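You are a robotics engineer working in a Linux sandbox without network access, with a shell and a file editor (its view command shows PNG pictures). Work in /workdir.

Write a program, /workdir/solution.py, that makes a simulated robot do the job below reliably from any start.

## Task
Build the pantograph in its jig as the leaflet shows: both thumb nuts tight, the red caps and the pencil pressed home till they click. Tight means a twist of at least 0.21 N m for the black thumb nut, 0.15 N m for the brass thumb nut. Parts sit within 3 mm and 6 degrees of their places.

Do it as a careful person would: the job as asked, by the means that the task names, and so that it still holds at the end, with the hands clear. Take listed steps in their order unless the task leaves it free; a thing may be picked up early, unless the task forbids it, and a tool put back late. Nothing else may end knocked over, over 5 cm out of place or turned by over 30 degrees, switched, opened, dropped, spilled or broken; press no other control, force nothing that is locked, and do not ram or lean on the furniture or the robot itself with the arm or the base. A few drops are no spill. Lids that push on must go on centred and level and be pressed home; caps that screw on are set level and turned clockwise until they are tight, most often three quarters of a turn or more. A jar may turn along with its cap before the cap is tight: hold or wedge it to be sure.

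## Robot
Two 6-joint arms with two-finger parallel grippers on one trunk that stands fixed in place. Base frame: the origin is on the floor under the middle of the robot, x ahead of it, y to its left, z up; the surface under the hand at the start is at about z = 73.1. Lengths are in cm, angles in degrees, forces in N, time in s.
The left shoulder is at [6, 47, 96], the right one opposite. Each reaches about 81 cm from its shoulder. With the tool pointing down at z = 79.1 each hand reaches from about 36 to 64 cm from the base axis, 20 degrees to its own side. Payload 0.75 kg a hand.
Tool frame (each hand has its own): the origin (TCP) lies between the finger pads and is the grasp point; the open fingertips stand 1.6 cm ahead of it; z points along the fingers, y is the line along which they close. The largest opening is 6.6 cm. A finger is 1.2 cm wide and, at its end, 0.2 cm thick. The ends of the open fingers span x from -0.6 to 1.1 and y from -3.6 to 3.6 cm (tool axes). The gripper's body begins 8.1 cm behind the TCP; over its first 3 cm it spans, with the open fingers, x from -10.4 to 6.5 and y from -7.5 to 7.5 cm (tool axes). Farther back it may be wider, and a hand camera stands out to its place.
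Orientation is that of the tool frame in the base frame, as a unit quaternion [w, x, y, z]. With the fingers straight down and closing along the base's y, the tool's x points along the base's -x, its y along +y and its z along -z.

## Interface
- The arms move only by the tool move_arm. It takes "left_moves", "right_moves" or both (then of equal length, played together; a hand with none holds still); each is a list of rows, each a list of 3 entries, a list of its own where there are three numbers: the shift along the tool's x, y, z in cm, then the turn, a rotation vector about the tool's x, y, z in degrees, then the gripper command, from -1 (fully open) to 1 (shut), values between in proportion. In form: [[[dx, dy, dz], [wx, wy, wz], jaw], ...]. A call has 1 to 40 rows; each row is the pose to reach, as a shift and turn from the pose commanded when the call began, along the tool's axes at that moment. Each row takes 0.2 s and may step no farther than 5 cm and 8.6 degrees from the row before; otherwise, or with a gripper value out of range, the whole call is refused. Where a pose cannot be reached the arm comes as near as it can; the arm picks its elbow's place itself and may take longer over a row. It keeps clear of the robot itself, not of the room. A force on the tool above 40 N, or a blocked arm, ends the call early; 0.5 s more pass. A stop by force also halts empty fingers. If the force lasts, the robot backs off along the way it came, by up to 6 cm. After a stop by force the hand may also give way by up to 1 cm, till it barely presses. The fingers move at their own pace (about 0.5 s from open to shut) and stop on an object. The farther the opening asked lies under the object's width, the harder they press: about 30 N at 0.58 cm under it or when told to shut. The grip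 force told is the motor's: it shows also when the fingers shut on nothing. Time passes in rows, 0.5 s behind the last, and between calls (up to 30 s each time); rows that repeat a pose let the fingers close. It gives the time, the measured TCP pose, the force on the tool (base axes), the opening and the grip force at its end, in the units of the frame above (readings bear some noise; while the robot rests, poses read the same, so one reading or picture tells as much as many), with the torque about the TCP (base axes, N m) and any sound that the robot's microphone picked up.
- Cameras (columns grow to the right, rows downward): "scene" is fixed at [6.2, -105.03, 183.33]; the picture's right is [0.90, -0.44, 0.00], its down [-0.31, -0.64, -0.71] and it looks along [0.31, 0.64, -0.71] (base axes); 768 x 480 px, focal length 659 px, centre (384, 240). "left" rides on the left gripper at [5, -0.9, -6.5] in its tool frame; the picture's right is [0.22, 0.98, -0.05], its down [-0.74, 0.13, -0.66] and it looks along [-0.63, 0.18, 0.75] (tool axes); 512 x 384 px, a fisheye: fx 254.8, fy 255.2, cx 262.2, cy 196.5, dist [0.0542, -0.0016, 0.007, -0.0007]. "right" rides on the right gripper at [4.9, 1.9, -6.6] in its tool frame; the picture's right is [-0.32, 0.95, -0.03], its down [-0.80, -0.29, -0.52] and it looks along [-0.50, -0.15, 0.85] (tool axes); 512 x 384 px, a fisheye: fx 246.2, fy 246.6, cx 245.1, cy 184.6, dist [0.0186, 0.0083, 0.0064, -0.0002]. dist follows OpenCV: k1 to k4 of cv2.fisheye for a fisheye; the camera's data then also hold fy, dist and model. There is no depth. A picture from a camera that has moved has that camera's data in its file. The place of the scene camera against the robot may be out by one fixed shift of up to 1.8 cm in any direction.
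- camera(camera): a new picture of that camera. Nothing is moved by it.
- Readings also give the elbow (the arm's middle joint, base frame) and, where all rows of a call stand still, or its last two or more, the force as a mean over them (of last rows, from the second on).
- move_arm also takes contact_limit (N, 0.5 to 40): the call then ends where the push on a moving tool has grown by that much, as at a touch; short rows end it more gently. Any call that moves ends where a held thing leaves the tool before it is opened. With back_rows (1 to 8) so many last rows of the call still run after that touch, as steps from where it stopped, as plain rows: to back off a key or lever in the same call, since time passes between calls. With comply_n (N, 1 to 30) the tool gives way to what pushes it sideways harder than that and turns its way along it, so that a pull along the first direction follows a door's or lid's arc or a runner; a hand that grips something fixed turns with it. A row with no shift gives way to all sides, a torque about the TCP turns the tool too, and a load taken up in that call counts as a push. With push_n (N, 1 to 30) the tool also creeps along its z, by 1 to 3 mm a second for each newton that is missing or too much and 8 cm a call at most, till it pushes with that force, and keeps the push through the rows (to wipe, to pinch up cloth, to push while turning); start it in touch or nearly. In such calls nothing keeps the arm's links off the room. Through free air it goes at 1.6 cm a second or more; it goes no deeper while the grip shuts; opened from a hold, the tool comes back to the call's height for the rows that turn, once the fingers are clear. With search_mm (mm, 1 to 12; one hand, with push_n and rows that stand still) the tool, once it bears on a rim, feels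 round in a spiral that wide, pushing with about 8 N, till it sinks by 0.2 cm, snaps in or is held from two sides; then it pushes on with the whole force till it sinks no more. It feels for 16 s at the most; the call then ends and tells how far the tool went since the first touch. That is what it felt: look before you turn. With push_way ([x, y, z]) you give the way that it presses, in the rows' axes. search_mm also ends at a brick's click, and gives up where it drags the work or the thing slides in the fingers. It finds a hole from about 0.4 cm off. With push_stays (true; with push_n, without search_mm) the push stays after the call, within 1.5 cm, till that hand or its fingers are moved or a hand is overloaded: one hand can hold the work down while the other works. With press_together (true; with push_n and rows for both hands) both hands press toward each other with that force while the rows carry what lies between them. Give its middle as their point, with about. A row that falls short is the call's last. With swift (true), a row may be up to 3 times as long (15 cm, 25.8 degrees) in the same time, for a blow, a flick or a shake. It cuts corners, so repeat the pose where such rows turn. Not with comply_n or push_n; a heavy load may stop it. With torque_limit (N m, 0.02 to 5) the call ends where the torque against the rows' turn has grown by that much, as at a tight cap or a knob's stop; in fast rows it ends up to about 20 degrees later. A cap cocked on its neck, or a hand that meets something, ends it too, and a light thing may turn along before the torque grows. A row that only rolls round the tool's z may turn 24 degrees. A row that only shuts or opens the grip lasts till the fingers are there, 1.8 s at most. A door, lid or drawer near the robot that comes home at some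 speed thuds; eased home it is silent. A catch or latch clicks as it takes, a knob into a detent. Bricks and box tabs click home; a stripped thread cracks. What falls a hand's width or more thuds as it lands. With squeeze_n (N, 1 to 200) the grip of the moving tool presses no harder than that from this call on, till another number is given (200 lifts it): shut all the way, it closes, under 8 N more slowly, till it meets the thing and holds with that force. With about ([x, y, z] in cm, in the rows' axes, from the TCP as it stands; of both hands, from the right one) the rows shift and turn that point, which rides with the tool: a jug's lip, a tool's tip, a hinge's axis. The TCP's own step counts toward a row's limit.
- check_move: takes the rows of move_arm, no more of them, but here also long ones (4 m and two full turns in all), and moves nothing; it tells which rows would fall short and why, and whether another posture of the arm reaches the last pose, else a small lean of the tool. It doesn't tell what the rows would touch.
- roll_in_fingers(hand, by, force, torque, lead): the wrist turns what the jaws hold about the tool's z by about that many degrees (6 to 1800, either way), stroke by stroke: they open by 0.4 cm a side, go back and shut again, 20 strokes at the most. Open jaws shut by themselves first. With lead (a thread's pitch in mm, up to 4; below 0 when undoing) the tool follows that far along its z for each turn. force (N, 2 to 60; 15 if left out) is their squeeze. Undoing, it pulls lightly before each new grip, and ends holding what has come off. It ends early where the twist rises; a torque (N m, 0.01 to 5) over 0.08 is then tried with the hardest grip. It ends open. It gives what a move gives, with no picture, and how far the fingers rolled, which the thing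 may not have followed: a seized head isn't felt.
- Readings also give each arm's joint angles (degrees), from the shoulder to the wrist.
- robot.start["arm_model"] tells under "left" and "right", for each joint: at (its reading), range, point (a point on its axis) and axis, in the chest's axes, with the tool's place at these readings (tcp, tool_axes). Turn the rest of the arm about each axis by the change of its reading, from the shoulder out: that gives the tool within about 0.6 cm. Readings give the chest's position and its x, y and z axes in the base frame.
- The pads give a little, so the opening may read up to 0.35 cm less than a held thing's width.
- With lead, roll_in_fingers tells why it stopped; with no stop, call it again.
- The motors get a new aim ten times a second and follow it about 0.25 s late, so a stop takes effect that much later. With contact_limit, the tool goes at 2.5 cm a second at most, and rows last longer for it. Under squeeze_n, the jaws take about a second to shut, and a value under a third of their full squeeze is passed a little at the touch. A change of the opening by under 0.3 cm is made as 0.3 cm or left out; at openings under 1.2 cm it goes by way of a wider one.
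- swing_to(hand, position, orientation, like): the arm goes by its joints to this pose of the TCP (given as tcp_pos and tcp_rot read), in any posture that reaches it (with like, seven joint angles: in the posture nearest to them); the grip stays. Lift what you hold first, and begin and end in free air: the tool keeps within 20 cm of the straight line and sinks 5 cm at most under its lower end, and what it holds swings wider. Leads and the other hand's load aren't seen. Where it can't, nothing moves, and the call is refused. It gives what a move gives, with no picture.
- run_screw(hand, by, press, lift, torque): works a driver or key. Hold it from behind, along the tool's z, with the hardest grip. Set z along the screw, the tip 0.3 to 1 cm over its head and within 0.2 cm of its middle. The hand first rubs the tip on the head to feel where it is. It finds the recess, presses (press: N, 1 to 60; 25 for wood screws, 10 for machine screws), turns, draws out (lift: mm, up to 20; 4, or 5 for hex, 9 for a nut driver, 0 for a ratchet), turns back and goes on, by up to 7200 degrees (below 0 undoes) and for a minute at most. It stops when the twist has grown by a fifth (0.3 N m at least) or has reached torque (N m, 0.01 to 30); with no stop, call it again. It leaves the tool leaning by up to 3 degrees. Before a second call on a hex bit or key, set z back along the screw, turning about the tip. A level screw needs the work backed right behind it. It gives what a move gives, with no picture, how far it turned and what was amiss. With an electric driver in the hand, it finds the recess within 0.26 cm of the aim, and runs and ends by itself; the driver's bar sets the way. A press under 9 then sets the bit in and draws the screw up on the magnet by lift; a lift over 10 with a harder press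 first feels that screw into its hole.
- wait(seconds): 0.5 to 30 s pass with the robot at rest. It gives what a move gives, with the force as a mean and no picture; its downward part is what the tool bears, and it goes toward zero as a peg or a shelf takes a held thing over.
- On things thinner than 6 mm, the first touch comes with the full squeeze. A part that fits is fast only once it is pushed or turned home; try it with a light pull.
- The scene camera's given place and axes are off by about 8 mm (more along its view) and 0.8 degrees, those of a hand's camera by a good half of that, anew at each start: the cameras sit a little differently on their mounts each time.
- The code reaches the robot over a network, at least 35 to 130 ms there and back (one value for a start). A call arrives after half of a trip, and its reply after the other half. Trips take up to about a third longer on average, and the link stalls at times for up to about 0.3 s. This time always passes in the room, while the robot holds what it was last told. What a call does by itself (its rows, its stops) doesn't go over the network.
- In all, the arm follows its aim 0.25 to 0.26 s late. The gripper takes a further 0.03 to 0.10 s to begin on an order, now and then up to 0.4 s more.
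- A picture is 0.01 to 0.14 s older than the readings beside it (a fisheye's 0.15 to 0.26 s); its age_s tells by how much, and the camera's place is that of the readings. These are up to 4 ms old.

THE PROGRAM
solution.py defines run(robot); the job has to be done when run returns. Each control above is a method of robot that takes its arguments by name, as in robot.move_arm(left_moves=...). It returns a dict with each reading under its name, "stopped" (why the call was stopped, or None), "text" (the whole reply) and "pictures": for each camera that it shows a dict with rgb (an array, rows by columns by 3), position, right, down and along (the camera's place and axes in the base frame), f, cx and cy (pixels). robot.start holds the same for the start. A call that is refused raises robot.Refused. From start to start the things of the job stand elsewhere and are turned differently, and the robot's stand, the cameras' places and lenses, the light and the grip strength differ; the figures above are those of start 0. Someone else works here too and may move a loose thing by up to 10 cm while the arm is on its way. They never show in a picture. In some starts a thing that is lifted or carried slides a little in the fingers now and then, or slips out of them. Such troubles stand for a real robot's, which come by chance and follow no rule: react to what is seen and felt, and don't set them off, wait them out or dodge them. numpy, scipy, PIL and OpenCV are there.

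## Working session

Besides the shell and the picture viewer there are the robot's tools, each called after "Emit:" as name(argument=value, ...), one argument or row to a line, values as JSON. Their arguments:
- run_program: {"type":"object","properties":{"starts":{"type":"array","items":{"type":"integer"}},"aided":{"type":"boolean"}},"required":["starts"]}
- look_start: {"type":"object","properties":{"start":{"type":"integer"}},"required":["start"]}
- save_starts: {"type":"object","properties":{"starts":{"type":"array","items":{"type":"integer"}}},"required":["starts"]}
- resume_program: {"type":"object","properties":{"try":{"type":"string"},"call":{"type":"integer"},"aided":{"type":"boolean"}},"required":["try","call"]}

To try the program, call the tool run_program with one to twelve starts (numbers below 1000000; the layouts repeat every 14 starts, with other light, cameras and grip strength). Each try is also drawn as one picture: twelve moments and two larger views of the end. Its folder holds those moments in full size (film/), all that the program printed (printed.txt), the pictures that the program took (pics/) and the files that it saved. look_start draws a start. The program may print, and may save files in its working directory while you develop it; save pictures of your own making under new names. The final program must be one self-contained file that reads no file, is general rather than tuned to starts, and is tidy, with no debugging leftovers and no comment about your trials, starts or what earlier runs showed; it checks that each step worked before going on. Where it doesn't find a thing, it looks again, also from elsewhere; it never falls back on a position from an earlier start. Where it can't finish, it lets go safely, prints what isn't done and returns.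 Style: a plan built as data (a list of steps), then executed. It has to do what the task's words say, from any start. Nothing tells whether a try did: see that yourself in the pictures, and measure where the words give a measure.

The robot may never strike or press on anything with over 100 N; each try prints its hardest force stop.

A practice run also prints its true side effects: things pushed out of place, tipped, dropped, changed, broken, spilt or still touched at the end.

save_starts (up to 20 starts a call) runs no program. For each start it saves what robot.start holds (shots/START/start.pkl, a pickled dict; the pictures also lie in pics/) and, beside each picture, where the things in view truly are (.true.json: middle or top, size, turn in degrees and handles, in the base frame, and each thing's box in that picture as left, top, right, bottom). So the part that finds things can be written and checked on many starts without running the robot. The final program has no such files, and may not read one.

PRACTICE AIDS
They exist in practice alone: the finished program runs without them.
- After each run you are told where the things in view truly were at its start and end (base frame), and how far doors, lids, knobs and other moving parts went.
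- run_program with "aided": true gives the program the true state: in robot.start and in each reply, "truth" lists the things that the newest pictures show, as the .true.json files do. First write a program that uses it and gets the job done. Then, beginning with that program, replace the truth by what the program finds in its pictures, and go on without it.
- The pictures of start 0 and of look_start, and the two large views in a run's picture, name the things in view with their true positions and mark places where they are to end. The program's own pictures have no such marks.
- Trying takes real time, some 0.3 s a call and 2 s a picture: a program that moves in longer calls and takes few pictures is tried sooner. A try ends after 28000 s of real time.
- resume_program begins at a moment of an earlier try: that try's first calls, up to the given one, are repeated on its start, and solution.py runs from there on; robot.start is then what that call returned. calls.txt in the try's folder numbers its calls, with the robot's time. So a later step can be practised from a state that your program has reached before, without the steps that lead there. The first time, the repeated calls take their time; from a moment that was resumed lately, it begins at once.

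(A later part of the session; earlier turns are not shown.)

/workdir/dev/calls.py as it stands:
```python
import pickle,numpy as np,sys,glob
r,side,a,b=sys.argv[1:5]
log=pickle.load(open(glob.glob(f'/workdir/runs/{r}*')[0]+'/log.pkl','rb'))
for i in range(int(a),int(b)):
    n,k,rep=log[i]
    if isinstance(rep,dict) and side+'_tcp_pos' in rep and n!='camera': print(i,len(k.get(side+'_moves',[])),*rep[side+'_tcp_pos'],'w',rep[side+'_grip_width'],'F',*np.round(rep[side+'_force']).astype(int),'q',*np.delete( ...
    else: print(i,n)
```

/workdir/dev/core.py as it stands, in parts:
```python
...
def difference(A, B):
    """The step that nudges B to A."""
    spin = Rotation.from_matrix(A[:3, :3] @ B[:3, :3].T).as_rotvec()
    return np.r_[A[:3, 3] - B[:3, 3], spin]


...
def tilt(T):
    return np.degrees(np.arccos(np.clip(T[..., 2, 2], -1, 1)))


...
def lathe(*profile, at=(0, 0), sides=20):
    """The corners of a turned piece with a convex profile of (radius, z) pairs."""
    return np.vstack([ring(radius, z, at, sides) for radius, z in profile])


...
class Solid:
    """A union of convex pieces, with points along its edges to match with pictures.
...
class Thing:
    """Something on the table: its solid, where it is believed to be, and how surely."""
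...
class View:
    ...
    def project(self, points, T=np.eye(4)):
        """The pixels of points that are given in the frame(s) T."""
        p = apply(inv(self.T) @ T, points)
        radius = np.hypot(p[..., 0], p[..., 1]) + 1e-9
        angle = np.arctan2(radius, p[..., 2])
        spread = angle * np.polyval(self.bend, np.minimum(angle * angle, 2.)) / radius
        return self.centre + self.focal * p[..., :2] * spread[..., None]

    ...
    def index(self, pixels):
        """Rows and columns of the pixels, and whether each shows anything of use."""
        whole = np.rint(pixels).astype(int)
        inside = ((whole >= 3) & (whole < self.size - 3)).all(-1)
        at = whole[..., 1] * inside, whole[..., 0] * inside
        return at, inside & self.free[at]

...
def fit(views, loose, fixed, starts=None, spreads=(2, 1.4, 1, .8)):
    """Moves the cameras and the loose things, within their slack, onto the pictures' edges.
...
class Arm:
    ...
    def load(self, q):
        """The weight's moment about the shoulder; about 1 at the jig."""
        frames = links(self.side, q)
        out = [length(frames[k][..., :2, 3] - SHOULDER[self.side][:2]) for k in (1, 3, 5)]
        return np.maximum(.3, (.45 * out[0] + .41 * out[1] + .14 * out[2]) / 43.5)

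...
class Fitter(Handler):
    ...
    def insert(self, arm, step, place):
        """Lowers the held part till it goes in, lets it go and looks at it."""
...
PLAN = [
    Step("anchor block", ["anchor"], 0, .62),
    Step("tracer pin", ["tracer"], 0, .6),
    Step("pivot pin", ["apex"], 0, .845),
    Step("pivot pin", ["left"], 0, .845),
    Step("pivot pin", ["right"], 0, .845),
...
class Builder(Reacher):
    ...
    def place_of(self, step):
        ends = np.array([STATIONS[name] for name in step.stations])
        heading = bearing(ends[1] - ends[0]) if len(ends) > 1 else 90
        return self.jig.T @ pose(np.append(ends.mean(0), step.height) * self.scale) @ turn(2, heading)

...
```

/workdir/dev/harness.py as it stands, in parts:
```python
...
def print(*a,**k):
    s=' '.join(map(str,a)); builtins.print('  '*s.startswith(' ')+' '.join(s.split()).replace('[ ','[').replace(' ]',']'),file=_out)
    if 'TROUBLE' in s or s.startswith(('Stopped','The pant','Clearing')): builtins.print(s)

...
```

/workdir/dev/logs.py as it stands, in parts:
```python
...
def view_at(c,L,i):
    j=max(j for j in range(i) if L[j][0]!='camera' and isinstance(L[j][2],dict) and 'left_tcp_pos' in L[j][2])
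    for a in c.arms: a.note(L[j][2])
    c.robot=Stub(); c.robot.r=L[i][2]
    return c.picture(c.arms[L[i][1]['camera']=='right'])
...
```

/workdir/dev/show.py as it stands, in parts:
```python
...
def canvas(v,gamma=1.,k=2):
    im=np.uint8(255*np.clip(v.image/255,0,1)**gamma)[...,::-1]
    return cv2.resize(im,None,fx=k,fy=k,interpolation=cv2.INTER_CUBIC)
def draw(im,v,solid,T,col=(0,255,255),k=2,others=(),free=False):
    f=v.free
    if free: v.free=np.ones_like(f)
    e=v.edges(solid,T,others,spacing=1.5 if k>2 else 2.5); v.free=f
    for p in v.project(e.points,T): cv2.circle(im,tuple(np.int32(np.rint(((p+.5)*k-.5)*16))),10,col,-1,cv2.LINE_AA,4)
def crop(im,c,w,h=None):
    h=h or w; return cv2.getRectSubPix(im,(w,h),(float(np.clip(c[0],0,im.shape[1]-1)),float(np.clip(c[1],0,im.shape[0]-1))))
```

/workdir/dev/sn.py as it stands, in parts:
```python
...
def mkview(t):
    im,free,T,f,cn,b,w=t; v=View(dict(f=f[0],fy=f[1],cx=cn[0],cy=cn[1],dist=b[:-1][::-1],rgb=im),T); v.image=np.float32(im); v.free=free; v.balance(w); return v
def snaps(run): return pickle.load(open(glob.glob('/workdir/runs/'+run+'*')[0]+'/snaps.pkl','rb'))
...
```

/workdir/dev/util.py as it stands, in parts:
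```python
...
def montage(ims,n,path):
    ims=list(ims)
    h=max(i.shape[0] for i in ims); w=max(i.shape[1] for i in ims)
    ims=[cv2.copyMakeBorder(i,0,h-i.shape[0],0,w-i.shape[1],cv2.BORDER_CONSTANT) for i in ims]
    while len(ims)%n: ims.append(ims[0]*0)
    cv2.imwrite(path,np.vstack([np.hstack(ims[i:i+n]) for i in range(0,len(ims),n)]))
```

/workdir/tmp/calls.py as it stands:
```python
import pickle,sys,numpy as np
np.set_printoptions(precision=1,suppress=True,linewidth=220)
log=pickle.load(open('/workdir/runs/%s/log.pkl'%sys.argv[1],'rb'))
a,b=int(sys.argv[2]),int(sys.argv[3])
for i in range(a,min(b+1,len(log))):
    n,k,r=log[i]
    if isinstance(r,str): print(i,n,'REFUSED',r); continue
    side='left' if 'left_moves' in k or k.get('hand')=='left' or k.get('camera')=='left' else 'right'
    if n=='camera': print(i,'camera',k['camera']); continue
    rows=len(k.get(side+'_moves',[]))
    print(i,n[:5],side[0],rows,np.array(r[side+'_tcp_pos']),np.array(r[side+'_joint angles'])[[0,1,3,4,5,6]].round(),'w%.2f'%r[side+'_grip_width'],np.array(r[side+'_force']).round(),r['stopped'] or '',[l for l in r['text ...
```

View /workdir/tmp/a.png

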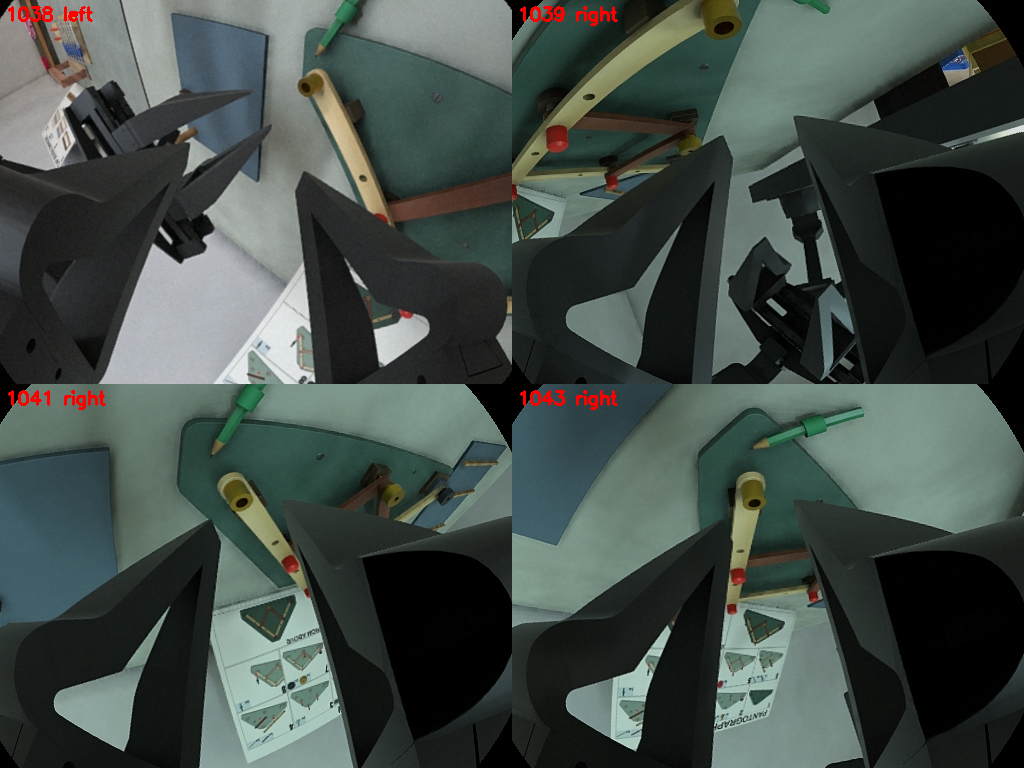

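```bash
cd /workdir/dev && cat logs.py && cat ../src/50_rig.py && sed -n '/^def fit/,$p' ../src/30_vision.py
```

```text
from show import *
import glob,json,time,sys
class Tap:
    def __setstate__(s,d): pass
class Unp(pickle.Unpickler):
    def find_class(s,m,n): return globals()[n] if n in globals() and not m.startswith(('numpy','scipy','builtins')) else super().find_class(m,n)
class Stub:
    def camera(s,**k): return s.r
def load(run,name='cell.pkl'):
    d=glob.glob('/workdir/runs/'+run)[-1]
    n,c=Unp(open(d+'/'+name,'rb')).load(); return n,c,pickle.load(open(d+'/log.pkl','rb'))
def view_at(c,L,i):
    j=max(j for j in range(i) if L[j][0]!='camera' and isinstance(L[j][2],dict) and 'left_tcp_pos' in L[j][2])
    for a in c.arms: a.note(L[j][2])
    c.robot=Stub(); c.robot.r=L[i][2]
    return c.picture(c.arms[L[i][1]['camera']=='right'])
def views(c,L,n,side): return [view_at(c,L,i) for i in range(n+1,len(L)) if L[i][0]=='camera' and L[i][1]['camera']==side]
def ortho(v,T,xs,ys,res=20):
    g=np.stack(np.meshgrid(np.arange(*xs,1/res),np.arange(*ys,1/res)[::-1],[0.]),-1)[:,:,0]
    return np.uint8(np.clip(cv2.remap(v.image,np.float32(v.project(g.reshape(-1,3),T)).reshape(*g.shape[:2],2),None,cv2.INTER_CUBIC),0,255))[...,::-1].copy()
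# ------------------------------------------------------------- calibration

TABLE_GUESS = 73.1
SIGHT = unit(np.array([0, -.27, 1]))             # in a hand's picture, clear of the fingers


def leaning(azimuth, lean, roll):
    """Tool axes: pointing down, then leant outwards along the azimuth."""
    return turn(2, azimuth) @ turn(1, 180 - np.asarray(lean)) @ turn(2, roll)


class Rig:
    """The two arms and their cameras, calibrated against the jig."""

    def __init__(self, robot):
        self.robot = robot
        self.arms = left, right = [Arm(robot, side) for side in SHOULDER]
        left.other, right.other = right, left
        self.scale, self.table = 1., TABLE_GUESS
        self.jig = Thing("jig", make_jig(1.), None)

    def limbs(self, arm):
        return [Thing("limb", *body) for body in arm.bodies(arm.q, arm.width)]

    def picture(self, arm):
        """A view from the arm's camera, with the robot's own parts left out."""
        view = View(self.robot.camera(camera=arm.side)["pictures"][arm.side], arm.tool @ arm.mount)
        eye, far = view.T[:3, 3], apply(view.T, view.rays * 100)
        for limb in self.limbs(arm)[:2] + self.limbs(arm.other):
            view.cover(limb.hides(eye, far, .06))
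        if arm.white is None:
            at, shown = view.index(view.grid)
            colours = view.image[at][shown & (view.on_level(self.table)[:, 0] < 68).reshape(shown.shape)]
            arm.white = np.median(colours[colours[:, 1] > .75 * np.percentile(colours[:, 1], 90)], 0)
        view.balance(arm.white)
        return view

    def facing(self, arm, target, distance, azimuth, lean, roll):
        """Joint angles that show the target from that far; the azimuth counts from the arm's."""
        axes = leaning(bearing(target - SHOULDER[arm.side]) + azimuth, lean, roll)
        eye = arm.mount[:3, 3] + np.multiply.outer(distance, arm.mount[:3, :3] @ SIGHT)
        return arm.joints_for(pose(target) @ axes @ pose(-eye))

    def find_jig(self, arm):
        """Looks for the green plate from high up, and returns its pose as this arm reckons it."""
        middle = self.jig.solid.middle * (.7, 1, 0)
        for y in (0, -18, 18):
            q = self.facing(arm, np.array([50, y, self.table]), 38, 0, 10, 0)
            if not arm.reaches(q):
                continue
            arm.glide(q, rest=1)
            view = self.picture(arm)
            for patch in blobs(view, "plate")[:1]:
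                spot = np.median(view.on_level(self.table + PLATE)[patch], 0)
                guesses = pose(spot) @ turn(2, np.arange(-60, 61, 30)) @ pose(-middle)
                T = rough_jig(view, self.jig.solid, guesses, np.array([8, 8, 3, .08, .08, .6]))
                if self.sight_jig(view, T) is not None:
                    return view.reckoned @ inv(view.T) @ T
        raise Failed("the jig is not to be seen")

    def sight_jig(self, view, T):
        """Fits the camera to the jig, which stands roughly at T; returns the fit's information."""
        self.jig.T, view.slack = T, np.repeat([2, .08], 3)
        H = fit([view], [], [self.jig], spreads=(4, 3, 2.5, 2, 1.5, 1, .8, .8))
        return H if self.jig.match > .7 and self.jig.seen > 120 else None

    def sight_poses(self, arm, jig, count):
        """Postures, as unlike as can be, that show the jig from well above it."""
        random = np.random.default_rng(2)
        targets = apply(jig, random.uniform((1, -7, 0), (11, 7, 0), (600, 3)))
        q = self.facing(arm, targets, *random.uniform((16, -50, -20, -150), (28, 50, 45, 150), (600, 4)).T)
        q = q[arm.reaches(q) & (q[:, 4] > 15) & (q[:, 2] > 35) & (q[:, 1] < 62)]
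        tool = inv(jig) @ arm.tool_at(q)
        palm = apply(tool, PALM.corners)
        q = q[(tool[:, 2, 3] > 9) & (palm[..., 2].min(1) > 12) & (palm[..., 0].max(1) < 22)]
        chosen = [q[np.abs(q[:, 5]).argmin()]]
        while len(chosen) < count:
            gaps = length((q[:, None] - chosen) / (8, 15, 25, 25, 25, 70)).min(1)
            chosen.append(q[gaps.argmax()])
        return sorted(chosen, key=lambda angles: angles[5])

    def calibrate(self):
        """Finds the jig, the kit's scale, and each arm's offsets and camera mount."""
        for arm in self.arms:
            arm.swing(PARKED)
        sightings = {}
        for arm in self.arms:
            jig, sightings[arm] = self.find_jig(arm), []
            level = pose(jig[:3, 3]) @ turn(2, bearing(jig[:3, 0]))
            for q in self.sight_poses(arm, raised(level, self.table + PLATE - jig[2, 3]), 10):
                arm.follow([*between(arm.q, q - (0, 6, 0, 0, 0, 0)), q - (0, 3, 0, 0, 0, 0), q], rest=3)
                view = self.picture(arm)
                T = rough_jig(view, self.jig.solid, [level], np.array([3, 3, 3, .08, .08, .1]))
                H = None if T is None else self.sight_jig(view, T)
                if H is not None:
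                    to_jig = np.kron(np.eye(2), T[:3, :3].T)
                    doubt = to_jig @ np.linalg.inv(H) @ to_jig.T + np.diag(WOBBLE / 2)**2
                    sightings[arm].append((arm.reading, inv(T) @ view.T,
                                           np.linalg.cholesky(np.linalg.inv(doubt)).T))
            arm.glide(PARKED)
            if len(sightings[arm]) < 6:
                raise Failed(f"the {arm.side} hand's camera does not show the jig well enough")
        self.adjust(sightings, level)

    def adjust(self, sightings, level):
        """Solves for all that makes the reckoned camera poses agree with the sighted ones."""
        mounts = [arm.mount for arm in self.arms]
        per_arm = np.r_[1, .6, .6, 2.5, 2.5, 2.5, .5, .5, .7, [.012] * 3, [.1] * 3, .005, .005, 0]

        def misfit(x):
            self.scale = 1 + .1 * x[4]
            self.jig.T = nudge(level, np.r_[5 * x[:3], 0, 0, .2 * x[3]])
            errors = [x]
            for arm, mount, y in zip(self.arms, mounts, x[5:].reshape(2, -1) * per_arm):
                shoulder = pose(SHOULDER[arm.side])
                arm.offsets, arm.mount = y[:6], nudge(mount, y[6:12])
                arm.base = nudge(shoulder, y[12:]) @ inv(shoulder)
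                readings, sighted, weights = map(np.array, zip(*sightings[arm]))
                reckoned = inv(self.jig.T) @ arm.tool_at(readings + arm.offsets) @ arm.mount
                spin = Rotation.from_matrix((sighted @ inv(reckoned))[:, :3, :3]).as_rotvec()
                gap = np.c_[sighted[:, :3, 3] * self.scale - reckoned[:, :3, 3], spin]
                errors.append((weights @ gap[..., None]).ravel())
            return np.concatenate(errors)

        x = least_squares(misfit, np.zeros(5 + 2 * len(per_arm)), max_nfev=15).x
        result = least_squares(misfit, x, loss="cauchy", f_scale=3, max_nfev=25)
        if np.median(np.abs(misfit(result.x))) > 2:
            raise Failed("the pictures of the jig do not agree with each other")
        self.jig.solid = make_jig(self.scale)
        self.table = self.jig.T[2, 3] - PLATE * self.scale


def fit(views, loose, fixed, starts=None, spreads=(2, 1.4, 1, .8)):
    """Moves the cameras and the loose things, within their slack, onto the pictures' edges.

    Returns the information matrix of the steps, the loose things' first.
    """
    movers, things = list(loose) + list(views), list(loose) + list(fixed)
    beliefs = [thing.T for thing in loose] + [view.reckoned for view in views]
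    firmness = [np.linalg.inv(t.slack @ t.slack.T + np.diag(WOBBLE / 10)**2) for t in loose]
    firmness += [np.diag(view.slack**-2.) for view in views]
    for thing, T in zip(loose, starts or ()):
        thing.T = T
    for round_, spread in enumerate(spreads):
        H, pull = np.zeros((6 * len(movers),) * 2), np.zeros(6 * len(movers))
        for k, (mover, belief, firm) in enumerate(zip(movers, beliefs, firmness)):
            H[6 * k:6 * k + 6, 6 * k:6 * k + 6] = firm
            pull[6 * k:6 * k + 6] = firm @ difference(belief, mover.T)
        if round_ % 2 == 0:
            shown = {(view, thing): view.edges(thing.solid, thing.T, [t for t in things if t is not thing])
                     for view in views for thing in things if thing in loose or thing.name == "jig"}
        weights = {thing: [] for _, thing in shown}
        for (view, thing), edges in shown.items():
            if not len(edges.points):
                continue
            points = apply(thing.T, edges.points)
            pixels = view.project(points)
            slope = np.stack([((view.project(points + d / 1e3) - pixels) * edges.normals).sum(1)
                              for d in (X, Y, Z)], 1) * 1e3
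            offset, weight = view.offsets(pixels, edges, spread)
            weights[thing].extend(weight)
            weight = weight * np.where(edges.crowded, .15, 1) / spread**2
            A = np.zeros((len(points), len(movers), 6))
            for mover, sign in ((view, -1), (thing, 1)):
                if mover in movers:
                    A[:, movers.index(mover)] = sign * np.c_[slope, np.cross(points - mover.T[:3, 3], slope)]
            A = A.reshape(len(points), -1)
            H += A.T @ (A * weight[:, None])
            pull += A.T @ (weight * offset)
        for mover, step in zip(movers, np.linalg.solve(H, pull).reshape(-1, 6)):
            mover.T = nudge(mover.T, step)
    for thing, weight in weights.items():
        thing.seen, thing.match = len(weight), sum(weight) / (len(weight) + 2)
    return H


def blobs(view, colour):
    """The patches of a colour, largest first, as masks over view.rays."""
    at, shown = view.index(view.grid)
    mask = np.uint8(shown & (likeness(view.tint[at], COLOURS[colour]) > .5))
    _, labels, stats, _ = cv2.connectedComponentsWithStats(mask, connectivity=4)
    return [labels.ravel() == 1 + k for k in np.argsort(-stats[1:, 4]) if stats[1 + k, 4] > 15]


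def rough_jig(view, jig, guesses, slack):
    """The jig's pose, to some millimetres, from where the picture is green and where white."""
    patches = blobs(view, "plate")
    if not patches:
        return None
    at, shown = view.index(view.grid)
    bare = shown & (likeness(view.tint[at], COLOURS["table"]) > .3)
    green = patches[0].reshape(bare.shape)
    near = [cv2.dilate(np.uint8(mask), np.ones((5, 5))) > 0 for mask in (bare, green)]
    sparse = np.arange(bare.size).reshape(bare.shape) % 37 == 0
    inside, outside = (view.rays[(mask & (by | sparse)).ravel()] for mask, by in zip((green, bare), near))
    rays, sign = np.vstack([inside, outside]), np.repeat([1, -1], [len(inside), len(outside)])
    walls = jig.planes[0][np.abs(jig.planes[0][:, 2]) < .5]

    def misfit(step, guess):
        camera = inv(nudge(guess, step * slack)) @ view.T
        ways = rays @ camera[:3, :3].T
        reach = camera[2, 3] / np.maximum(-ways[:, 2], .05)
        beyond = ((camera[:3, 3] + ways * reach[:, None]) @ walls[:, :3].T + walls[:, 3]).max(1)
        return np.r_[np.maximum(0, sign * beyond / reach * 200 + 3), 3 * step]

    fits = [(least_squares(misfit, np.zeros(6), args=(guess,), loss="soft_l1", f_scale=3,
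                           max_nfev=40), guess) for guess in guesses]
    best, guess = min(fits, key=lambda pair: pair[0].cost)
    return nudge(guess, best.x * slack)
```

```bash
cd /workdir/dev && cat > ../tmp/t70.py <<'EOF'
import sys; sys.path.insert(0,'/workdir/dev')
from sn import *
np.set_printoptions(precision=2,suppress=True)
run=sys.argv[1]; S=snaps(run)
cells=sorted(glob.glob('/workdir/runs/'+run+'/cell_*.pkl'))
ims=[]
for i in map(int,sys.argv[2:]):
    s=S[i]; f=[x for x in cells if int(x[-8:-4])<=s['n']][-1]
    n,c,L=load(run,f.split('/')[-1])
    bar=[p for p in c.parts if p.name=='pencil bar'][0]; pen=[p for p in c.parts if p.name=='pencil'][0]
    G=c.place_of(PLAN[8]); P=c.place_of(PLAN[14])
    print('pencil',difference(s['T'],P)[:3],tilt(s['T']),'bar',difference(bar.T,G)*[1,1,1,57,57,57])
    for t in s['views']:
        v=mkview(t); k=4; im=canvas(v,.8,k); draw(im,v,bar.solid,G,k=k); draw(im,v,pen.solid,s['T'],k=k); draw(im,v,c.jig.solid,c.jig.T,k=k)
        ims.append(crop(im,v.project(np.array([0,0,4.]),P)*k,560))
    vs=[view_at(c,L,j) for j in (s['n']-1,s['n'])]
    for v,t in zip(vs,s['views']): print(difference(t[2],v.reckoned)*[1,1,1,57,57,57])
montage(ims,2,'/workdir/tmp/m.png')
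EOF
python3 ../tmp/t70.py 071_start89 105; grep -n "WOBBLE" ../src/*.py | head -4
```

```text
pencil [-0.08 -0.01  5.14] 6.026385346543035 bar [-0.05 -0.13  0.02 -0.09  0.07 -0.07]
[ 0.01  0.    0.11 -0.15  0.03  0.03]
[ 0.    0.01 -0.01  0.01 -0.04 -0.  ]
../src/30_vision.py:3:WOBBLE = np.repeat([.04, .0015], 3)      # how far a calibrated camera may be from its reckoned pose
../src/30_vision.py:46:        self.slack = WOBBLE
../src/30_vision.py:200:    firmness = [np.linalg.inv(t.slack @ t.slack.T + np.diag(WOBBLE / 10)**2) for t in loose]
../src/50_rig.py:97:                    doubt = to_jig @ np.linalg.inv(H) @ to_jig.T + np.diag(WOBBLE / 2)**2
```

View /workdir/tmp/m.png

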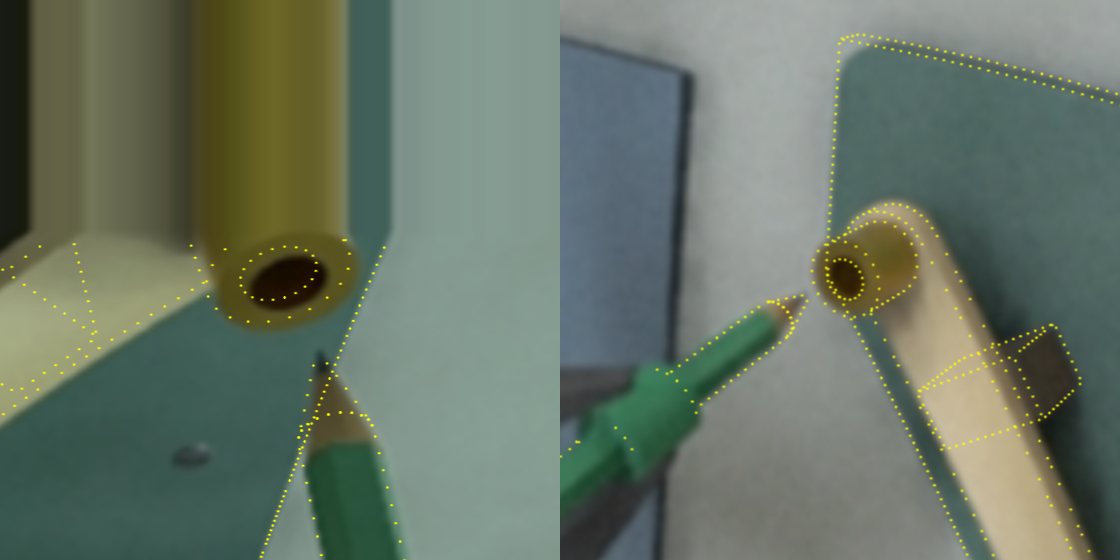

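```bash
cd /workdir
cat > tmp/t71.py <<'EOF'
import glob,re
for f in sorted(glob.glob('/workdir/runs/0[3-7]*/trace.txt')):
    t=open(f).read(); k=t.rfind(" pencil ['pencil']")
    if k<0 or f.split('/')[-2]<'037': continue
    out=[]
    for l in t[k:].split('\n')[1:]:
        w=l.split()
        if not w: continue
        nums=re.findall(r'-?\d+\.?\d*',l)
        if w[0]=='picked': out.append('| w%s l%s'%(nums[0],nums[3]))
        elif w[0]=='lower': out.append('%s(%d)'%(nums[2],float(nums[-1])))
        elif w[0]=='seated': out.append('S'+w[1][0]+nums[4])
        elif w[0]=='touch': break
    print(f.split('/')[-2],' '.join(out)[:170])
EOF
python3 tmp/t71.py
```

```text
037_start32 | w0.64 l14 ST-0.03 | w0.64 l0
037_start35 | w0.63 l35 ST-0. | w0.63 l0
037_start38 | w0.68 l40 ST-0.03 | w0.67 l0
037_start40 | w0.68 l25 ST-0.04 | w0.65 l0
038_start39 | w0.59 l0 0.93(2) 0.45(6) 0.15(3) ST0.04 | w0.59 l0
039_start42 | w0.68 l0 0.86(2) 0.07(1) ST-0.02 | w0.64 l0
039_start45 | w0.58 l30 0.41(1) -0.13(0) ST0.02 | w0.61 l0
039_start46 | w0.62 l15 0.78(2) 0.03(2) ST-0.06 | w0.63 l0
039_start48 | w0.67 l30 0.71(3) -0.03(2) ST0.03 | w0.66 l0
039_start49 | w0.65 l30 0.57(3) -0.05(2) ST-0.02 | w0.65 l0
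039_start50 | w0.60 l14 0.61(4) -0.18(1) ST0.02 | w0.60 l0
039_start52 | w0.64 l40 1.11(2) 0.63(6) 0.09(2) ST0. | w0.66 l0
039_start53 | w0.59 l0 0.63(4) 0.07(7) ST-0.01 | w0.59 l0
039_start54 | w0.66 l25 0.56(2) -0.13(2) ST0.1 | w0.66 l0
039_start55 | w0.65 l10 0.6(1) 0.19(8) ST0.03 | w0.65 l0
056_start33 | w1.16 l89 | w1.16 l65 1.01(6) 1.14(6) 0.84(8) 0.4(6) 1.12(1) 0.46(-1) 0.16(0) SF0.1 SF0.1 SF0.1 SF0.1 SF0.1 | w1.16 l60 0.56(1) -0.12(1) SF0.1 SF0.1 | w0.64 l65 0.8(1) 
061_start19 | w1.14 l90 | w1.14 l65 0.65(-3) 0.51(4) 0.5(5) 0.49(4) ST-0.02 | w0.63 l0
061_start33 | w1.16 l90 | w1.16 l60 0.96(4) 0.71(7) 0.67(10) 0.65(10) 0.55(8) ST0. | w0.64 l0
062_start56 | w0.66 l0 0.94(2) 0.49(8) 0.02(2) ST-0.09 | w0.66 l0
062_start57 | w0.67 l0 0.8(1) 0.12(2) ST-0.08 | w0.67 l0
062_start59 | w0.61 l30 1.18(6) 0.7(4) 0.33(4) 0.23(4) 0.02(3) SF0.1 SF0.1 | w0.63 l59 0.98(0) 0.9(5) 0.87(5) 0.83(6) SF0.1 SF0.1 | w1.12 l59 0.58(0) 0.48(6) 0.48(4) 0.47(6) ST-0.1 S
062_start63 | w0.63 l30 0.6(2) -0.08(1) ST0.01 | w0.63 l0
062_start64 | w0.59 l14 0.52(4) -0.2(0) ST-0.02 | w0.59 l0
062_start65 | w0.55 l0 0.46(1) 0.(2) ST0.01 | w0.55 l0
062_start66 | w0.67 l34 0.65(3) -0.06(2) ST-0.02 | w0.67 l0
062_start67 | w0.61 l0 0.73(1) 0.16(8) ST-0.11 | w0.61 l0
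063_start70 | w0.66 l0 0.71(3) 0.06(3) ST-0.03 | w0.66 l0
063_start73 | w0.59 l30 1.06(3) 0.41(2) 0.17(4) SF0.1 SF0.1 | w0.59 l59 0.43(-2) 0.03(-2) ST0.01 | w0.59 l0
063_start74 | w0.62 l15 0.65(6) -0.1(2) ST0.01 | w0.62 l0
063_start75 | w1.16 l70 0.6(-1) 0.5(4) 0.47(4) 0.45(5) ST-0.02 | w0.60 l0
063_start76 | w0.67 l29 0.76(2) 0.23(7) -0.(2) ST0.02 | w0.67 l0
063_start77 | w0.63 l30 0.78(2) 0.47(8) 0.46(9) 0.47(10) 0.47(8) ST0.06 | w0.63 l0
063_start78 | w0.57 l9 0.35(0) -0.19(1) ST0.01 | w0.57 l0
063_start79 | w0.56 l0 0.52(7) -0.05(11) ST-0.05 | w0.56 l0
071_start80 | w0.65 l34 0.6(0) 0.3(5) 0.36(4) 0.41(3) 0.39(1) ST0.01 | w0.66 l0
071_start81 | w0.59 l0 0.63(1) 0.07(-1) ST0.02 | w0.59 l0
071_start82 | w0.67 l25 0.67(0) 0.38(6) 0.03(1) ST-0. | w0.69 l0
071_start83 | w0.64 l10 0.53(5) 0.02(7) ST0.03 | w0.62 l0
071_start84 | w0.67 l0 0.91(1) 0.28(-1) -0.04(1) ST0.15 | w0.67 l0
071_start86 | w1.13 l90 | w1.13 l60 0.54(0) 0.39(5) 0.38(5) 0.38(5) ST-0.01 | w0.60 l0
071_start87 | w0.60 l30 0.64(0) 0.(0) ST0.03 | w0.60 l0
071_start88 | w0.64 l14 0.63(0) -0.09(-1) ST0.01 | w0.64 l0
071_start89 | w1.16 l90 | w1.14 l50 0.64(-2) 0.36(6) 0.34(5) 0.35(6) 0.31(7) SF0.1 SF0.1 | w1.16 l59 0.9(1) 0.68(7) 0.66(7) 0.68(7) 0.69(7) SF0.1 SF0.1 SF0.1 SF0.1 SF0.1 SF0.1
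```

```bash
cd /workdir/dev && python3 sn.py 063_start73 pencil; python3 sn.py 062_start59 pencil | cut -c1-400; for r in 063_start73 062_start59; do sed -n '/ pencil .\x27pencil/,$p' ../runs/$r/trace.txt | cut -c1-160 | head -14; done
```

```text
84 n662 grasp  0.76 | 85 n673 in_hand  0.63 | 86 n673 in_hand  0.65 | 87 n688 inspect NO  0.17 | 88 n693 inspect NO  0.13 | 89 n699 inspect NO  0.09 | 90 n711 grasp  0.50 | 91 n720 in_hand  0.74 | 92 n720 in_hand  0.75 | 93 n732 inspect  0.56 | 94 n734 grasp  0.71 | 95 n755 inspect  0.72
87 n701 grasp  0.75 | 88 n712 in_hand  0.61 | 89 n712 in_hand  0.61 | 90 n737 inspect NO  0.10 | 91 n739 inspect NO  0.11 | 92 n745 inspect NO  0.12 | 93 n756 grasp  0.58 | 94 n767 in_hand  0.60 | 95 n767 in_hand NO  0.46 | 96 n786 inspect NO  0.24 | 97 n788 inspect NO  0.24 | 98 n794 inspect NO  0.16 | 99 n805 grasp  0.64 | 100 n816 in_hand  0.64 | 101 n816 in_hand  0.63 | 102 n832 inspect  0.61 
660 pencil ['pencil']
  picked right w 0.59/0.70 m 0.76 lean 30 [0.46 0.09 5.96] [0.41 0.14 5.94]
  grip [-0.23 0.03 0.14 -0.32 -1.79 0.03] m 0.62 [39.4 31.1 86.8 1.8 39.9 -1.2] 0
  settled [-0.13 0.3 0.28] [0.6 3.7 -0.] [-2. 0. -0.]
  pecked [-0.04 0.37 -0.04] [0.8 2.9 -0.1] [9. -1. 3.]
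  pecked [0.14 0.39 -0.27] [0.9 1.9 -0.1] [9. 1. 5.]
  lower [0.19 0.31 1.06] [0.9 0.5 -0.3] [8. -1. 3.]
  lower [0.07 0.23 0.41] [0.5 -0.9 -0.] [9. -1. 2.]
  lower [0.24 0.2 0.17] [0.6 -2.4 -0.1] [8. 0. 4.]
  ADRIFT right [0.56 0.97 0.55 -0.13 0.6 0.39]
  seated False 0.13 195 [0. 0. 0.1 0. 0. 0.]
  TROUBLE ['pencil'] the pencil does not sit as it should
  seated False 0.09 247 [0. 0. 0.1 0. 0. 0.]
  picked right w 0.59/0.70 m 0.50 lean 59 [-0.85 -0.02 6.25] [-0.74 -0.04 6.25]
699 pencil ['pencil']
  picked right w 0.61/0.70 m 0.75 lean 30 [0.42 0.4 6.01] [0.32 0.28 5.94]
  grip [-0.13 0.03 0.11 0.4 -2.69 0.49] m 0.60 [40.1 31.2 87.4 1.1 38.6 -0.1] 0
  settled [-0.21 0.39 0.29] [0.9 4. -0.3] [-8. -0. -0.]
  pecked [0.11 0.46 0.04] [1. 2.7 -0.2] [6. 0. 5.]
  pecked [0.36 0.38 -0.13] [0.9 1.7 -0.4] [9. -1. 6.]
  settled [-0.05 -0.04 0.33] [0.1 3.6 -0.1] [2. 0. 1.]
  pecked [0.07 0.13 0.04] [0.3 2.8 0.1] [6. -1. 4.]
  pecked [0.2 0.21 -0.37] [0.4 1.7 -0.1] [10. -0. 4.]
  lower [0.47 0.17 1.18] [0.4 0.2 0.] [7. 0. 6.]
  lower [0.24 0.19 0.7] [0.6 -0.9 -0.3] [8. -1. 4.]
  lower [0.31 0.17 0.33] [0.5 -2.4 -0.] [7. -1. 4.]
  lower [0.37 0.13 0.23] [0.3 -3.4 0.2] [8. -1. 4.]
  lower [0.14 0.21 0.02] [0.4 -3.8 0.2] [7. -1. 3.]
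```

```bash
cd /workdir && cat dev/ed.py; grep -h "left the tool" runs/*/trace.txt | sed 's/\[[0-9]*\]//; s/row [0-9]*/row N/' | cut -c1-150 | sort | uniq -c | sort -rn | head; grep -h "heard" runs/0[6-7]*/trace.txt | grep -o "heard: [a-z, ]*" | sort | uniq -c; sed -n '/^class Thing/,/^# /p' src/20_solids.py; cat dev/x15.py; grep -n "^def \|^class \|    def " src/30_vision.py
```

```text
"""Tiny editing helpers."""
import re
def sub(f,a,b,n=1):
    p='/workdir/'+f; s=open(p).read(); assert a in s,(f,a[:60]); assert n!=1 or s.count(a)==1,('many',f,a[:60]); open(p,'w').write(s.replace(a,b))
def put(f,text):
    """Replace the def/class of the same name and indentation."""
    text=text.strip('\n'); m=re.match(r'( *)(def|class) (\w+)',text); p='/workdir/'+f; s=open(p).read()
    a=re.search(r'^%s%s %s\b'%m.groups(),s,re.M); assert a,(f,m.group(3))
    b=re.search(r'\n+(?= {0,%d}[^ \n])|\n*\Z'%len(m.group(1)),s[a.start():])
    open(p,'w').write(s[:a.start()]+text+s[a.start()+b.start():])
     38    move_arm: stopped in row N (right hand): the held thing left the tool; the commanded pose is now the measured one []
     15    move_arm: stopped in row N (left hand): the held thing left the tool; the commanded pose is now the measured one []
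      3    move_arm: stopped in row N (right hand): the held thing left the tool; the commanded pose is now the measured one ['heard: thud']
      2    move_arm: stopped in row N (left hand): the held thing left the tool; the commanded pose is now the measured one ['heard: thud']
      1    move_arm: stopped in row N (left hand): the held thing left the tool; the commanded pose is now the measured one ['stopped in row 8 (left hand): th
      2 heard: pop
    130 heard: snap
      6 heard: thud
def pick_up(robot):
    """The checkpoint, among those listed, that fits the state this run starts from."""
    def miss(p): return sum(np.abs(a.reading-read_joints(a.side,robot.start)).max() for a in restore(robot,p).arms)
    c=restore(robot,min(FROM,key=miss) if len(FROM)>1 else FROM[0]); S=make_parts(c.scale)
    for p in c.parts: p.solid=S[p.name]
    return c
def main(robot):
    if 'left_tcp_pos' not in robot.start: robot.start=robot.wait(seconds=.5)
    c=pick_up(robot)
    for st in c.plan()[sum(p.built for p in c.parts):][:COUNT]:
        print(checkpoint(c),st.part,st.stations)
        c.carry_out(st)
    print(checkpoint(c))
7:class Thing:
10:    def __init__(self, name, solid, T):
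20:    def middle(self):
24:    def top(self):
27:    def hides(self, eye, points, grow=-.01):
32:def likeness(tint, wanted):
38:class View:
41:    def __init__(self, picture, T):
57:    def balance(self, white):
64:    def pixels_of(self, rays):
68:    def cover(self, rays):
71:    def dull(self, rays, colour):
75:    def project(self, points, T=np.eye(4)):
83:    def unproject(self, pixels):
89:    def on_level(self, z, rays=None):
94:    def index(self, pixels):
101:    def edges(self, solid, T, others=(), spacing=2.5):
123:    def offsets(self, pixels, edges, spread):
139:    def ridge(self, width):
155:def colour_score(views, solid, poses):
165:def edge_score(views, solid, poses, width, others=(), within=np.inf):
179:def grope(views, thing, others=()):
193:def fit(views, loose, fixed, starts=None, spreads=(2, 1.4, 1, .8)):
237:def blobs(view, colour):
245:def rough_jig(view, jig, guesses, slack):
259:    def misfit(step, guess):
```

```bash
cd /workdir && sed -n 1,192p src/30_vision.py
```

```text
# ------------------------------------------------------------------ vision

WOBBLE = np.repeat([.04, .0015], 3)      # how far a calibrated camera may be from its reckoned pose
Edges = namedtuple("Edges", "points normals tints crowded")


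class Thing:
    """Something on the table: its solid, where it is believed to be, and how surely."""

    def __init__(self, name, solid, T):
        self.name, self.solid, self.T = name, solid, T
        self.slack = np.zeros((6, 6))    # maps six unit errors to a step (see nudge)
        self.match = 0.                  # the share of its edges that the last pictures showed
        self.seen = 0                    # how many edge points were in view there
        self.astray = T is None          # it has to be looked for
        self.sought = None               # where it was last looked for
        self.fast, self.built, self.setbacks = False, False, 0

    @property
    def middle(self):
        return self.sought if self.T is None else apply(self.T, self.solid.middle)

    @property
    def top(self):
        return apply(self.T, self.solid.high * Z)

    def hides(self, eye, points, grow=-.01):
        back = inv(self.T)
        return self.solid.hides(apply(back, eye), apply(back, points), grow)


def likeness(tint, wanted):
    """From 0 to 1, how well measured tints agree with (middle, spread) pairs."""
    wanted = np.asarray(wanted)
    return 1 / (1 + ((((tint - wanted[..., 0, :]) / wanted[..., 1, :])**2).sum(-1) / 5)**2)


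class View:
    """One fisheye picture with the pose of its camera."""

    def __init__(self, picture, T):
        self.focal = np.array([picture["f"], picture["fy"]])
        self.centre = np.array([picture["cx"], picture["cy"]])
        self.bend = np.append(np.array(picture["dist"])[::-1], 1)
        self.T = self.reckoned = T
        self.slack = WOBBLE
        self.image = cv2.GaussianBlur(np.float32(picture["rgb"]), (0, 0), .7)
        self.size = np.array(self.image.shape[1::-1])
        self.slopes = [cv2.Sobel(self.image, -1, d, 1 - d, scale=1 / 8) for d in (1, 0)]
        self.noise = max(.25, float(np.median(length(self.slopes[0][::3, ::3]))))
        self.grid = np.stack(np.meshgrid(*(np.arange(1.5, n, 4) for n in self.size)), -1)
        self.rays = self.unproject(self.grid).reshape(-1, 3)
        self.free = np.ones(self.image.shape[:2], bool)
        self.cover(self.rays[:, 2] < np.cos(1.05))
        self.tint, self.odd, self.ridges = None, None, {}

    def balance(self, white):
        red, green, blue = np.moveaxis(np.log((self.image + 4) / np.float32(white + 4)), -1, 0)
        self.tint = cv2.GaussianBlur(np.dstack([red - green, blue - green, green]), (0, 0), .7)
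        ground = cv2.resize(cv2.medianBlur(np.uint8(self.image[::4, ::4]), 31), tuple(self.size))
        contrast = length(np.log((self.image + 4) / (np.float32(ground) + 4)))
        self.odd = .2 + .8 * np.minimum(contrast / .25, 1)**2

    def pixels_of(self, rays):
        """The pixels round the given ones of self.rays."""
        return cv2.resize(np.uint8(rays).reshape(self.grid.shape[:2]) * 255, tuple(self.size)) > 0

    def cover(self, rays):
        self.free &= ~self.pixels_of(rays)

    def dull(self, rays, colour):
        """Notes that the colour is to be expected along these rays."""
        self.odd[self.pixels_of(rays) & (likeness(self.tint, COLOURS[colour]) > .5)] = .2

    def project(self, points, T=np.eye(4)):
        """The pixels of points that are given in the frame(s) T."""
        p = apply(inv(self.T) @ T, points)
        radius = np.hypot(p[..., 0], p[..., 1]) + 1e-9
        angle = np.arctan2(radius, p[..., 2])
        spread = angle * np.polyval(self.bend, np.minimum(angle * angle, 2.)) / radius
        return self.centre + self.focal * p[..., :2] * spread[..., None]

    def unproject(self, pixels):
        flat = (pixels - self.centre) / self.focal
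        angles = np.linspace(0, 1.4, 200)
        angle = np.interp(length(flat), angles * np.polyval(self.bend, angles**2), angles)[..., None]
        return np.concatenate([unit(flat) * np.sin(angle), np.cos(angle)], -1)

    def on_level(self, z, rays=None):
        """Where rays, in the camera's frame, meet the level z."""
        ways = (self.rays if rays is None else rays) @ self.T[:3, :3].T
        return self.T[:3, 3] + ways * ((z - self.T[2, 3]) / np.minimum(ways[:, 2], -.02))[:, None]

    def index(self, pixels):
        """Rows and columns of the pixels, and whether each shows anything of use."""
        whole = np.rint(pixels).astype(int)
        inside = ((whole >= 3) & (whole < self.size - 3)).all(-1)
        at = whole[..., 1] * inside, whole[..., 0] * inside
        return at, inside & self.free[at]

    def edges(self, solid, T, others=(), spacing=2.5):
        """The solid's edge points that should show, with their outward normals in the picture."""
        eye = apply(inv(T), self.T[:3, 3])
        i = solid.facing(eye)
        pixels = self.project(solid.points[i], T)
        along = self.project(solid.points[i] + solid.steps[i] / 100, T) - pixels
        keep = self.index(pixels)[1]
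        keep[keep] = ~solid.hides(eye, solid.points[i[keep]])
        for other in others:
            keep[keep] = ~other.hides(self.T[:3, 3], apply(T, solid.points[i[keep]]))
        i, pixels, along = i[keep], pixels[keep], along[keep]
        normals = unit(along[:, ::-1] * (1, -1))
        outward = solid.sides[1, i] + solid.sides[0, i] * ~solid.rim[i, None]
        outward = self.project(solid.points[i] + outward / 100, T) - pixels
        normals *= np.where((normals * outward).sum(1) < 0, -1, 1)[:, None]
        a, b = cKDTree(pixels).query_pairs(4.5, output_type="ndarray").T
        gap = np.abs(((pixels[a] - pixels[b]) * normals[a]).sum(1))
        twins = (gap > .7) & (gap < 3.4) & (np.abs((normals[a] * normals[b]).sum(1)) > .96)
        crowded = np.isin(np.arange(len(i)), np.r_[a[twins], b[twins]])
        keep = solid.rank[i] < 100 * length(along) / spacing
        return Edges(solid.points[i[keep]], normals[keep], solid.tints[i[keep]], crowded[keep])

    def offsets(self, pixels, edges, spread):
        """How far along their normals the picture's edges lie from the pixels, and how surely."""
        steps = np.arange(-int(2.5 * spread) - 4, int(2.5 * spread) + 3)
        lines = np.float32(pixels[:, None] + edges.normals[:, None] * steps[:, None])
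        gx, gy, tint = (cv2.remap(m, lines, None, cv2.INTER_LINEAR) for m in self.slopes + [self.tint])
        nx, ny = edges.normals.T[..., None, None]
        slope, askew = length(gx * nx + gy * ny) / self.noise, length(gx * ny - gy * nx) / self.noise
        before, peak, after = slope[:, 2:-2], slope[:, 3:-1], slope[:, 4:]
        found = (peak > before) & (peak >= after) & (peak > 2.2) & (askew[:, 3:-1] < .45 * peak + 1)
        found &= self.index(lines[:, 3:-1])[1]
        offset = steps[3:-1] + found * .5 * (before - after) / np.minimum(before - 2 * peak + after, -1e-6)
        weight = found * peak / (peak + 6) * np.exp(-.5 * (offset / spread)**2)
        weight *= .1 + .9 * likeness(tint[:, 1:-3], edges.tints[:, None])
        total = weight.sum(1)
        return (weight * offset).sum(1) / (total + 1e-12), total / (total + .06)

    def ridge(self, width):
        """For eight directions, how clearly an edge runs within `width` of each pixel."""
        if width not in self.ridges:
            gx, gy = self.slopes
            xx, xy, yy = (np.einsum("ijk,ijk->ij", a, b) for a, b in ((gx, gx), (gx, gy), (gy, gy)))
            maps = []
            for angle in np.arange(8) * np.pi / 4:
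                swing = (xx - yy) / 2 * np.float32(np.cos(angle)) + xy * np.float32(np.sin(angle))
                excess = np.sqrt(np.abs((xx + yy) / 2 + swing)) - np.sqrt(np.abs((xx + yy) / 2 - swing))
                excess = np.maximum(cv2.blur(excess, (3, 3)) / self.noise - .5, 0)
                excess = cv2.dilate(excess / (excess + 4), np.ones((2 * width + 1,) * 2))
                maps.append(cv2.GaussianBlur(excess, (0, 0), .3 + .7 * width))
            self.ridges[width] = np.array(maps)
        return self.ridges[width]


def colour_score(views, solid, poses):
    """For each pose, how far the solid's inside shows its colours."""
    good, count = 0, 4
    for view in views:
        at, shown = view.index(view.project(solid.inner, poses))
        good = good + (likeness(view.tint[at], solid.inner_tints) * view.odd[at] * shown).sum(-1)
        count = count + shown.sum(-1)
    return good / count


def edge_score(views, solid, poses, width, others=(), within=np.inf):
    """For each of several like poses, how far the solid's edges (`within` that y) lie on the pictures' edges."""
    good, count = np.zeros(len(poses)), 6
    for view in views:
        edges = view.edges(solid, poses[0], others)
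        some = np.flatnonzero(abs(edges.points[:, 1]) < within)
        some = some[::len(some) // 50 + 1]
        direction = np.rint(bearing(edges.normals[some]) / 22.5).astype(int) % 8
        at, shown = view.index(view.project(edges.points[some], poses))
        good += np.where(shown, view.ridge(width)[(direction,) + at], .2).sum(-1)
        count += len(direction)
    return good / count


def grope(views, thing, others=()):
    """The pose within the thing's slack that suits the pictures best, to a pixel or two."""
    random, best = np.random.default_rng(1), np.zeros((1, 6))
    for spread, width in ((1.2, 2), (.5, 2), (.25, 0), (.12, 0)):
        tries = np.vstack([best, best[random.integers(len(best), size=600)]
                           + random.normal(size=(600, 6)) * spread])
        steps = tries @ thing.slack.T
        poses = pose(thing.T[:3, 3] + steps[:, :3],
                     Rotation.from_rotvec(steps[:, 3:]).as_matrix() @ thing.T[:3, :3])
        score = edge_score(views, thing.solid, poses, width, others) - .003 * (tries**2).sum(1)
        best = tries[np.argsort(-score - .4 * colour_score(views, thing.solid, poses))[:12]]
    return nudge(thing.T, thing.slack @ best[0])
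```

```bash
cd /workdir/dev && cat > ../tmp/t72.py <<'EOF'
import sys; sys.path.insert(0,'/workdir/dev')
from sn import *
data=[]
for run in ['071_start89','071_start86','063_start75','071_start80','071_start83','071_start84','071_start88','063_start74','063_start78']:
    for i,s in enumerate(snaps(run)):
        if s['name']=='pencil' and 'NO' not in s['tag'] and not (run=='071_start89' and i>109) and (len(s['views'])>1 or tilt(s['T'])>45):
            if data and data[-1][0]['n']==s['n']: continue
            data.append((s,[mkview(t) for t in s['views']]))
print(len(data))
def score(cone=1.,r=.365,rb=.36,c0=4.1,c1=5.55,rc=.66,top=8.77):
    out=[]
    for s,vs in data:
        so=Solid([("green", lathe((r, cone), (r, top))), ("green", lathe((rc, c0), (rc, c1))),("pale wood", lathe((.04, 0), (rb, cone)))],[],s['scale'])
        t=Thing('pencil',so,s['T']); t.slack=np.diag([.1,.1,.2,.02,.02,.02])
        for v in vs: v.T=v.reckoned
        fit(vs,[t],[],spreads=(3,2,1.4,1,.8,.8)); out.append(t.match)
    return np.mean(out)
p=dict(cone=1.,r=.365,rb=.36,c0=4.1,c1=5.55,rc=.66,top=8.77); print(score(**p))
for k,vals in [('cone',(1,1.1,1.2,1.25,1.3)),('rb',(.3,.33,.36,.38)),('c0',(4.05,4.1,4.15,4.2)),('c1',(5.5,5.55,5.6,5.65)),('r',(.35,.365,.38)),('rc',(.64,.66,.68)),('top',(8.7,8.77,8.85)),('cone',(1.15,1.2,1.25,1.3))]:
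    sc=[score(**{**p,k:v}) for v in vals]; p[k]=vals[int(np.argmax(sc))]; print(k,vals,np.round(sc,3))
print(p)
EOF
time python3 ../tmp/t72.py
```

```text
38
0.6103758262310185
cone (1, 1.1, 1.2, 1.25, 1.3) [0.61 0.63 0.64 0.65 0.66]
rb (0.3, 0.33, 0.36, 0.38) [0.67 0.67 0.66 0.65]
c0 (4.05, 4.1, 4.15, 4.2) [0.68 0.67 0.66 0.65]
c1 (5.5, 5.55, 5.6, 5.65) [0.68 0.68 0.67 0.66]
r (0.35, 0.365, 0.38) [0.67 0.68 0.67]
rc (0.64, 0.66, 0.68) [0.67 0.68 0.67]
top (8.7, 8.77, 8.85) [0.67 0.68 0.67]
cone (1.15, 1.2, 1.25, 1.3) [0.65 0.66 0.67 0.68]
{'cone': 1.3, 'r': 0.365, 'rb': 0.33, 'c0': 4.05, 'c1': 5.5, 'rc': 0.66, 'top': 8.77}
real	0m19.145s
user	0m18.046s
sys	0m1.213s
```

```bash
cd /workdir/dev && python3 - <<'EOF'
s=open('../tmp/t72.py').read()
s=s.replace("p=dict(cone=1.,r=.365,rb=.36,c0=4.1,c1=5.55","p=dict(cone=1.3,r=.365,rb=.33,c0=4.05,c1=5.5")
a=s.index("for k,vals in"); b=s.index("\n",a)
s=s[:a]+"for k,vals in [('cone',(1.3,1.35,1.4,1.45,1.5)),('c0',(3.95,4.,4.05,4.1)),('c1',(5.45,5.5,5.55,5.6)),('rb',(.3,.33,.36)),('cone',(1.3,1.35,1.4,1.45,1.5))]:"+s[b:]
exec(s)
EOF
```

```text
38
0.6786138526313142
cone (1.3, 1.35, 1.4, 1.45, 1.5) [0.68 0.68 0.67 0.66 0.65]
c0 (3.95, 4.0, 4.05, 4.1) [0.67 0.68 0.68 0.66]
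c1 (5.45, 5.5, 5.55, 5.6) [0.67 0.68 0.68 0.67]
rb (0.3, 0.33, 0.36) [0.68 0.68 0.66]
cone (1.3, 1.35, 1.4, 1.45, 1.5) [0.68 0.67 0.67 0.66 0.64]
{'cone': 1.3, 'r': 0.365, 'rb': 0.33, 'c0': 4.0, 'c1': 5.5, 'rc': 0.66, 'top': 8.77}
```

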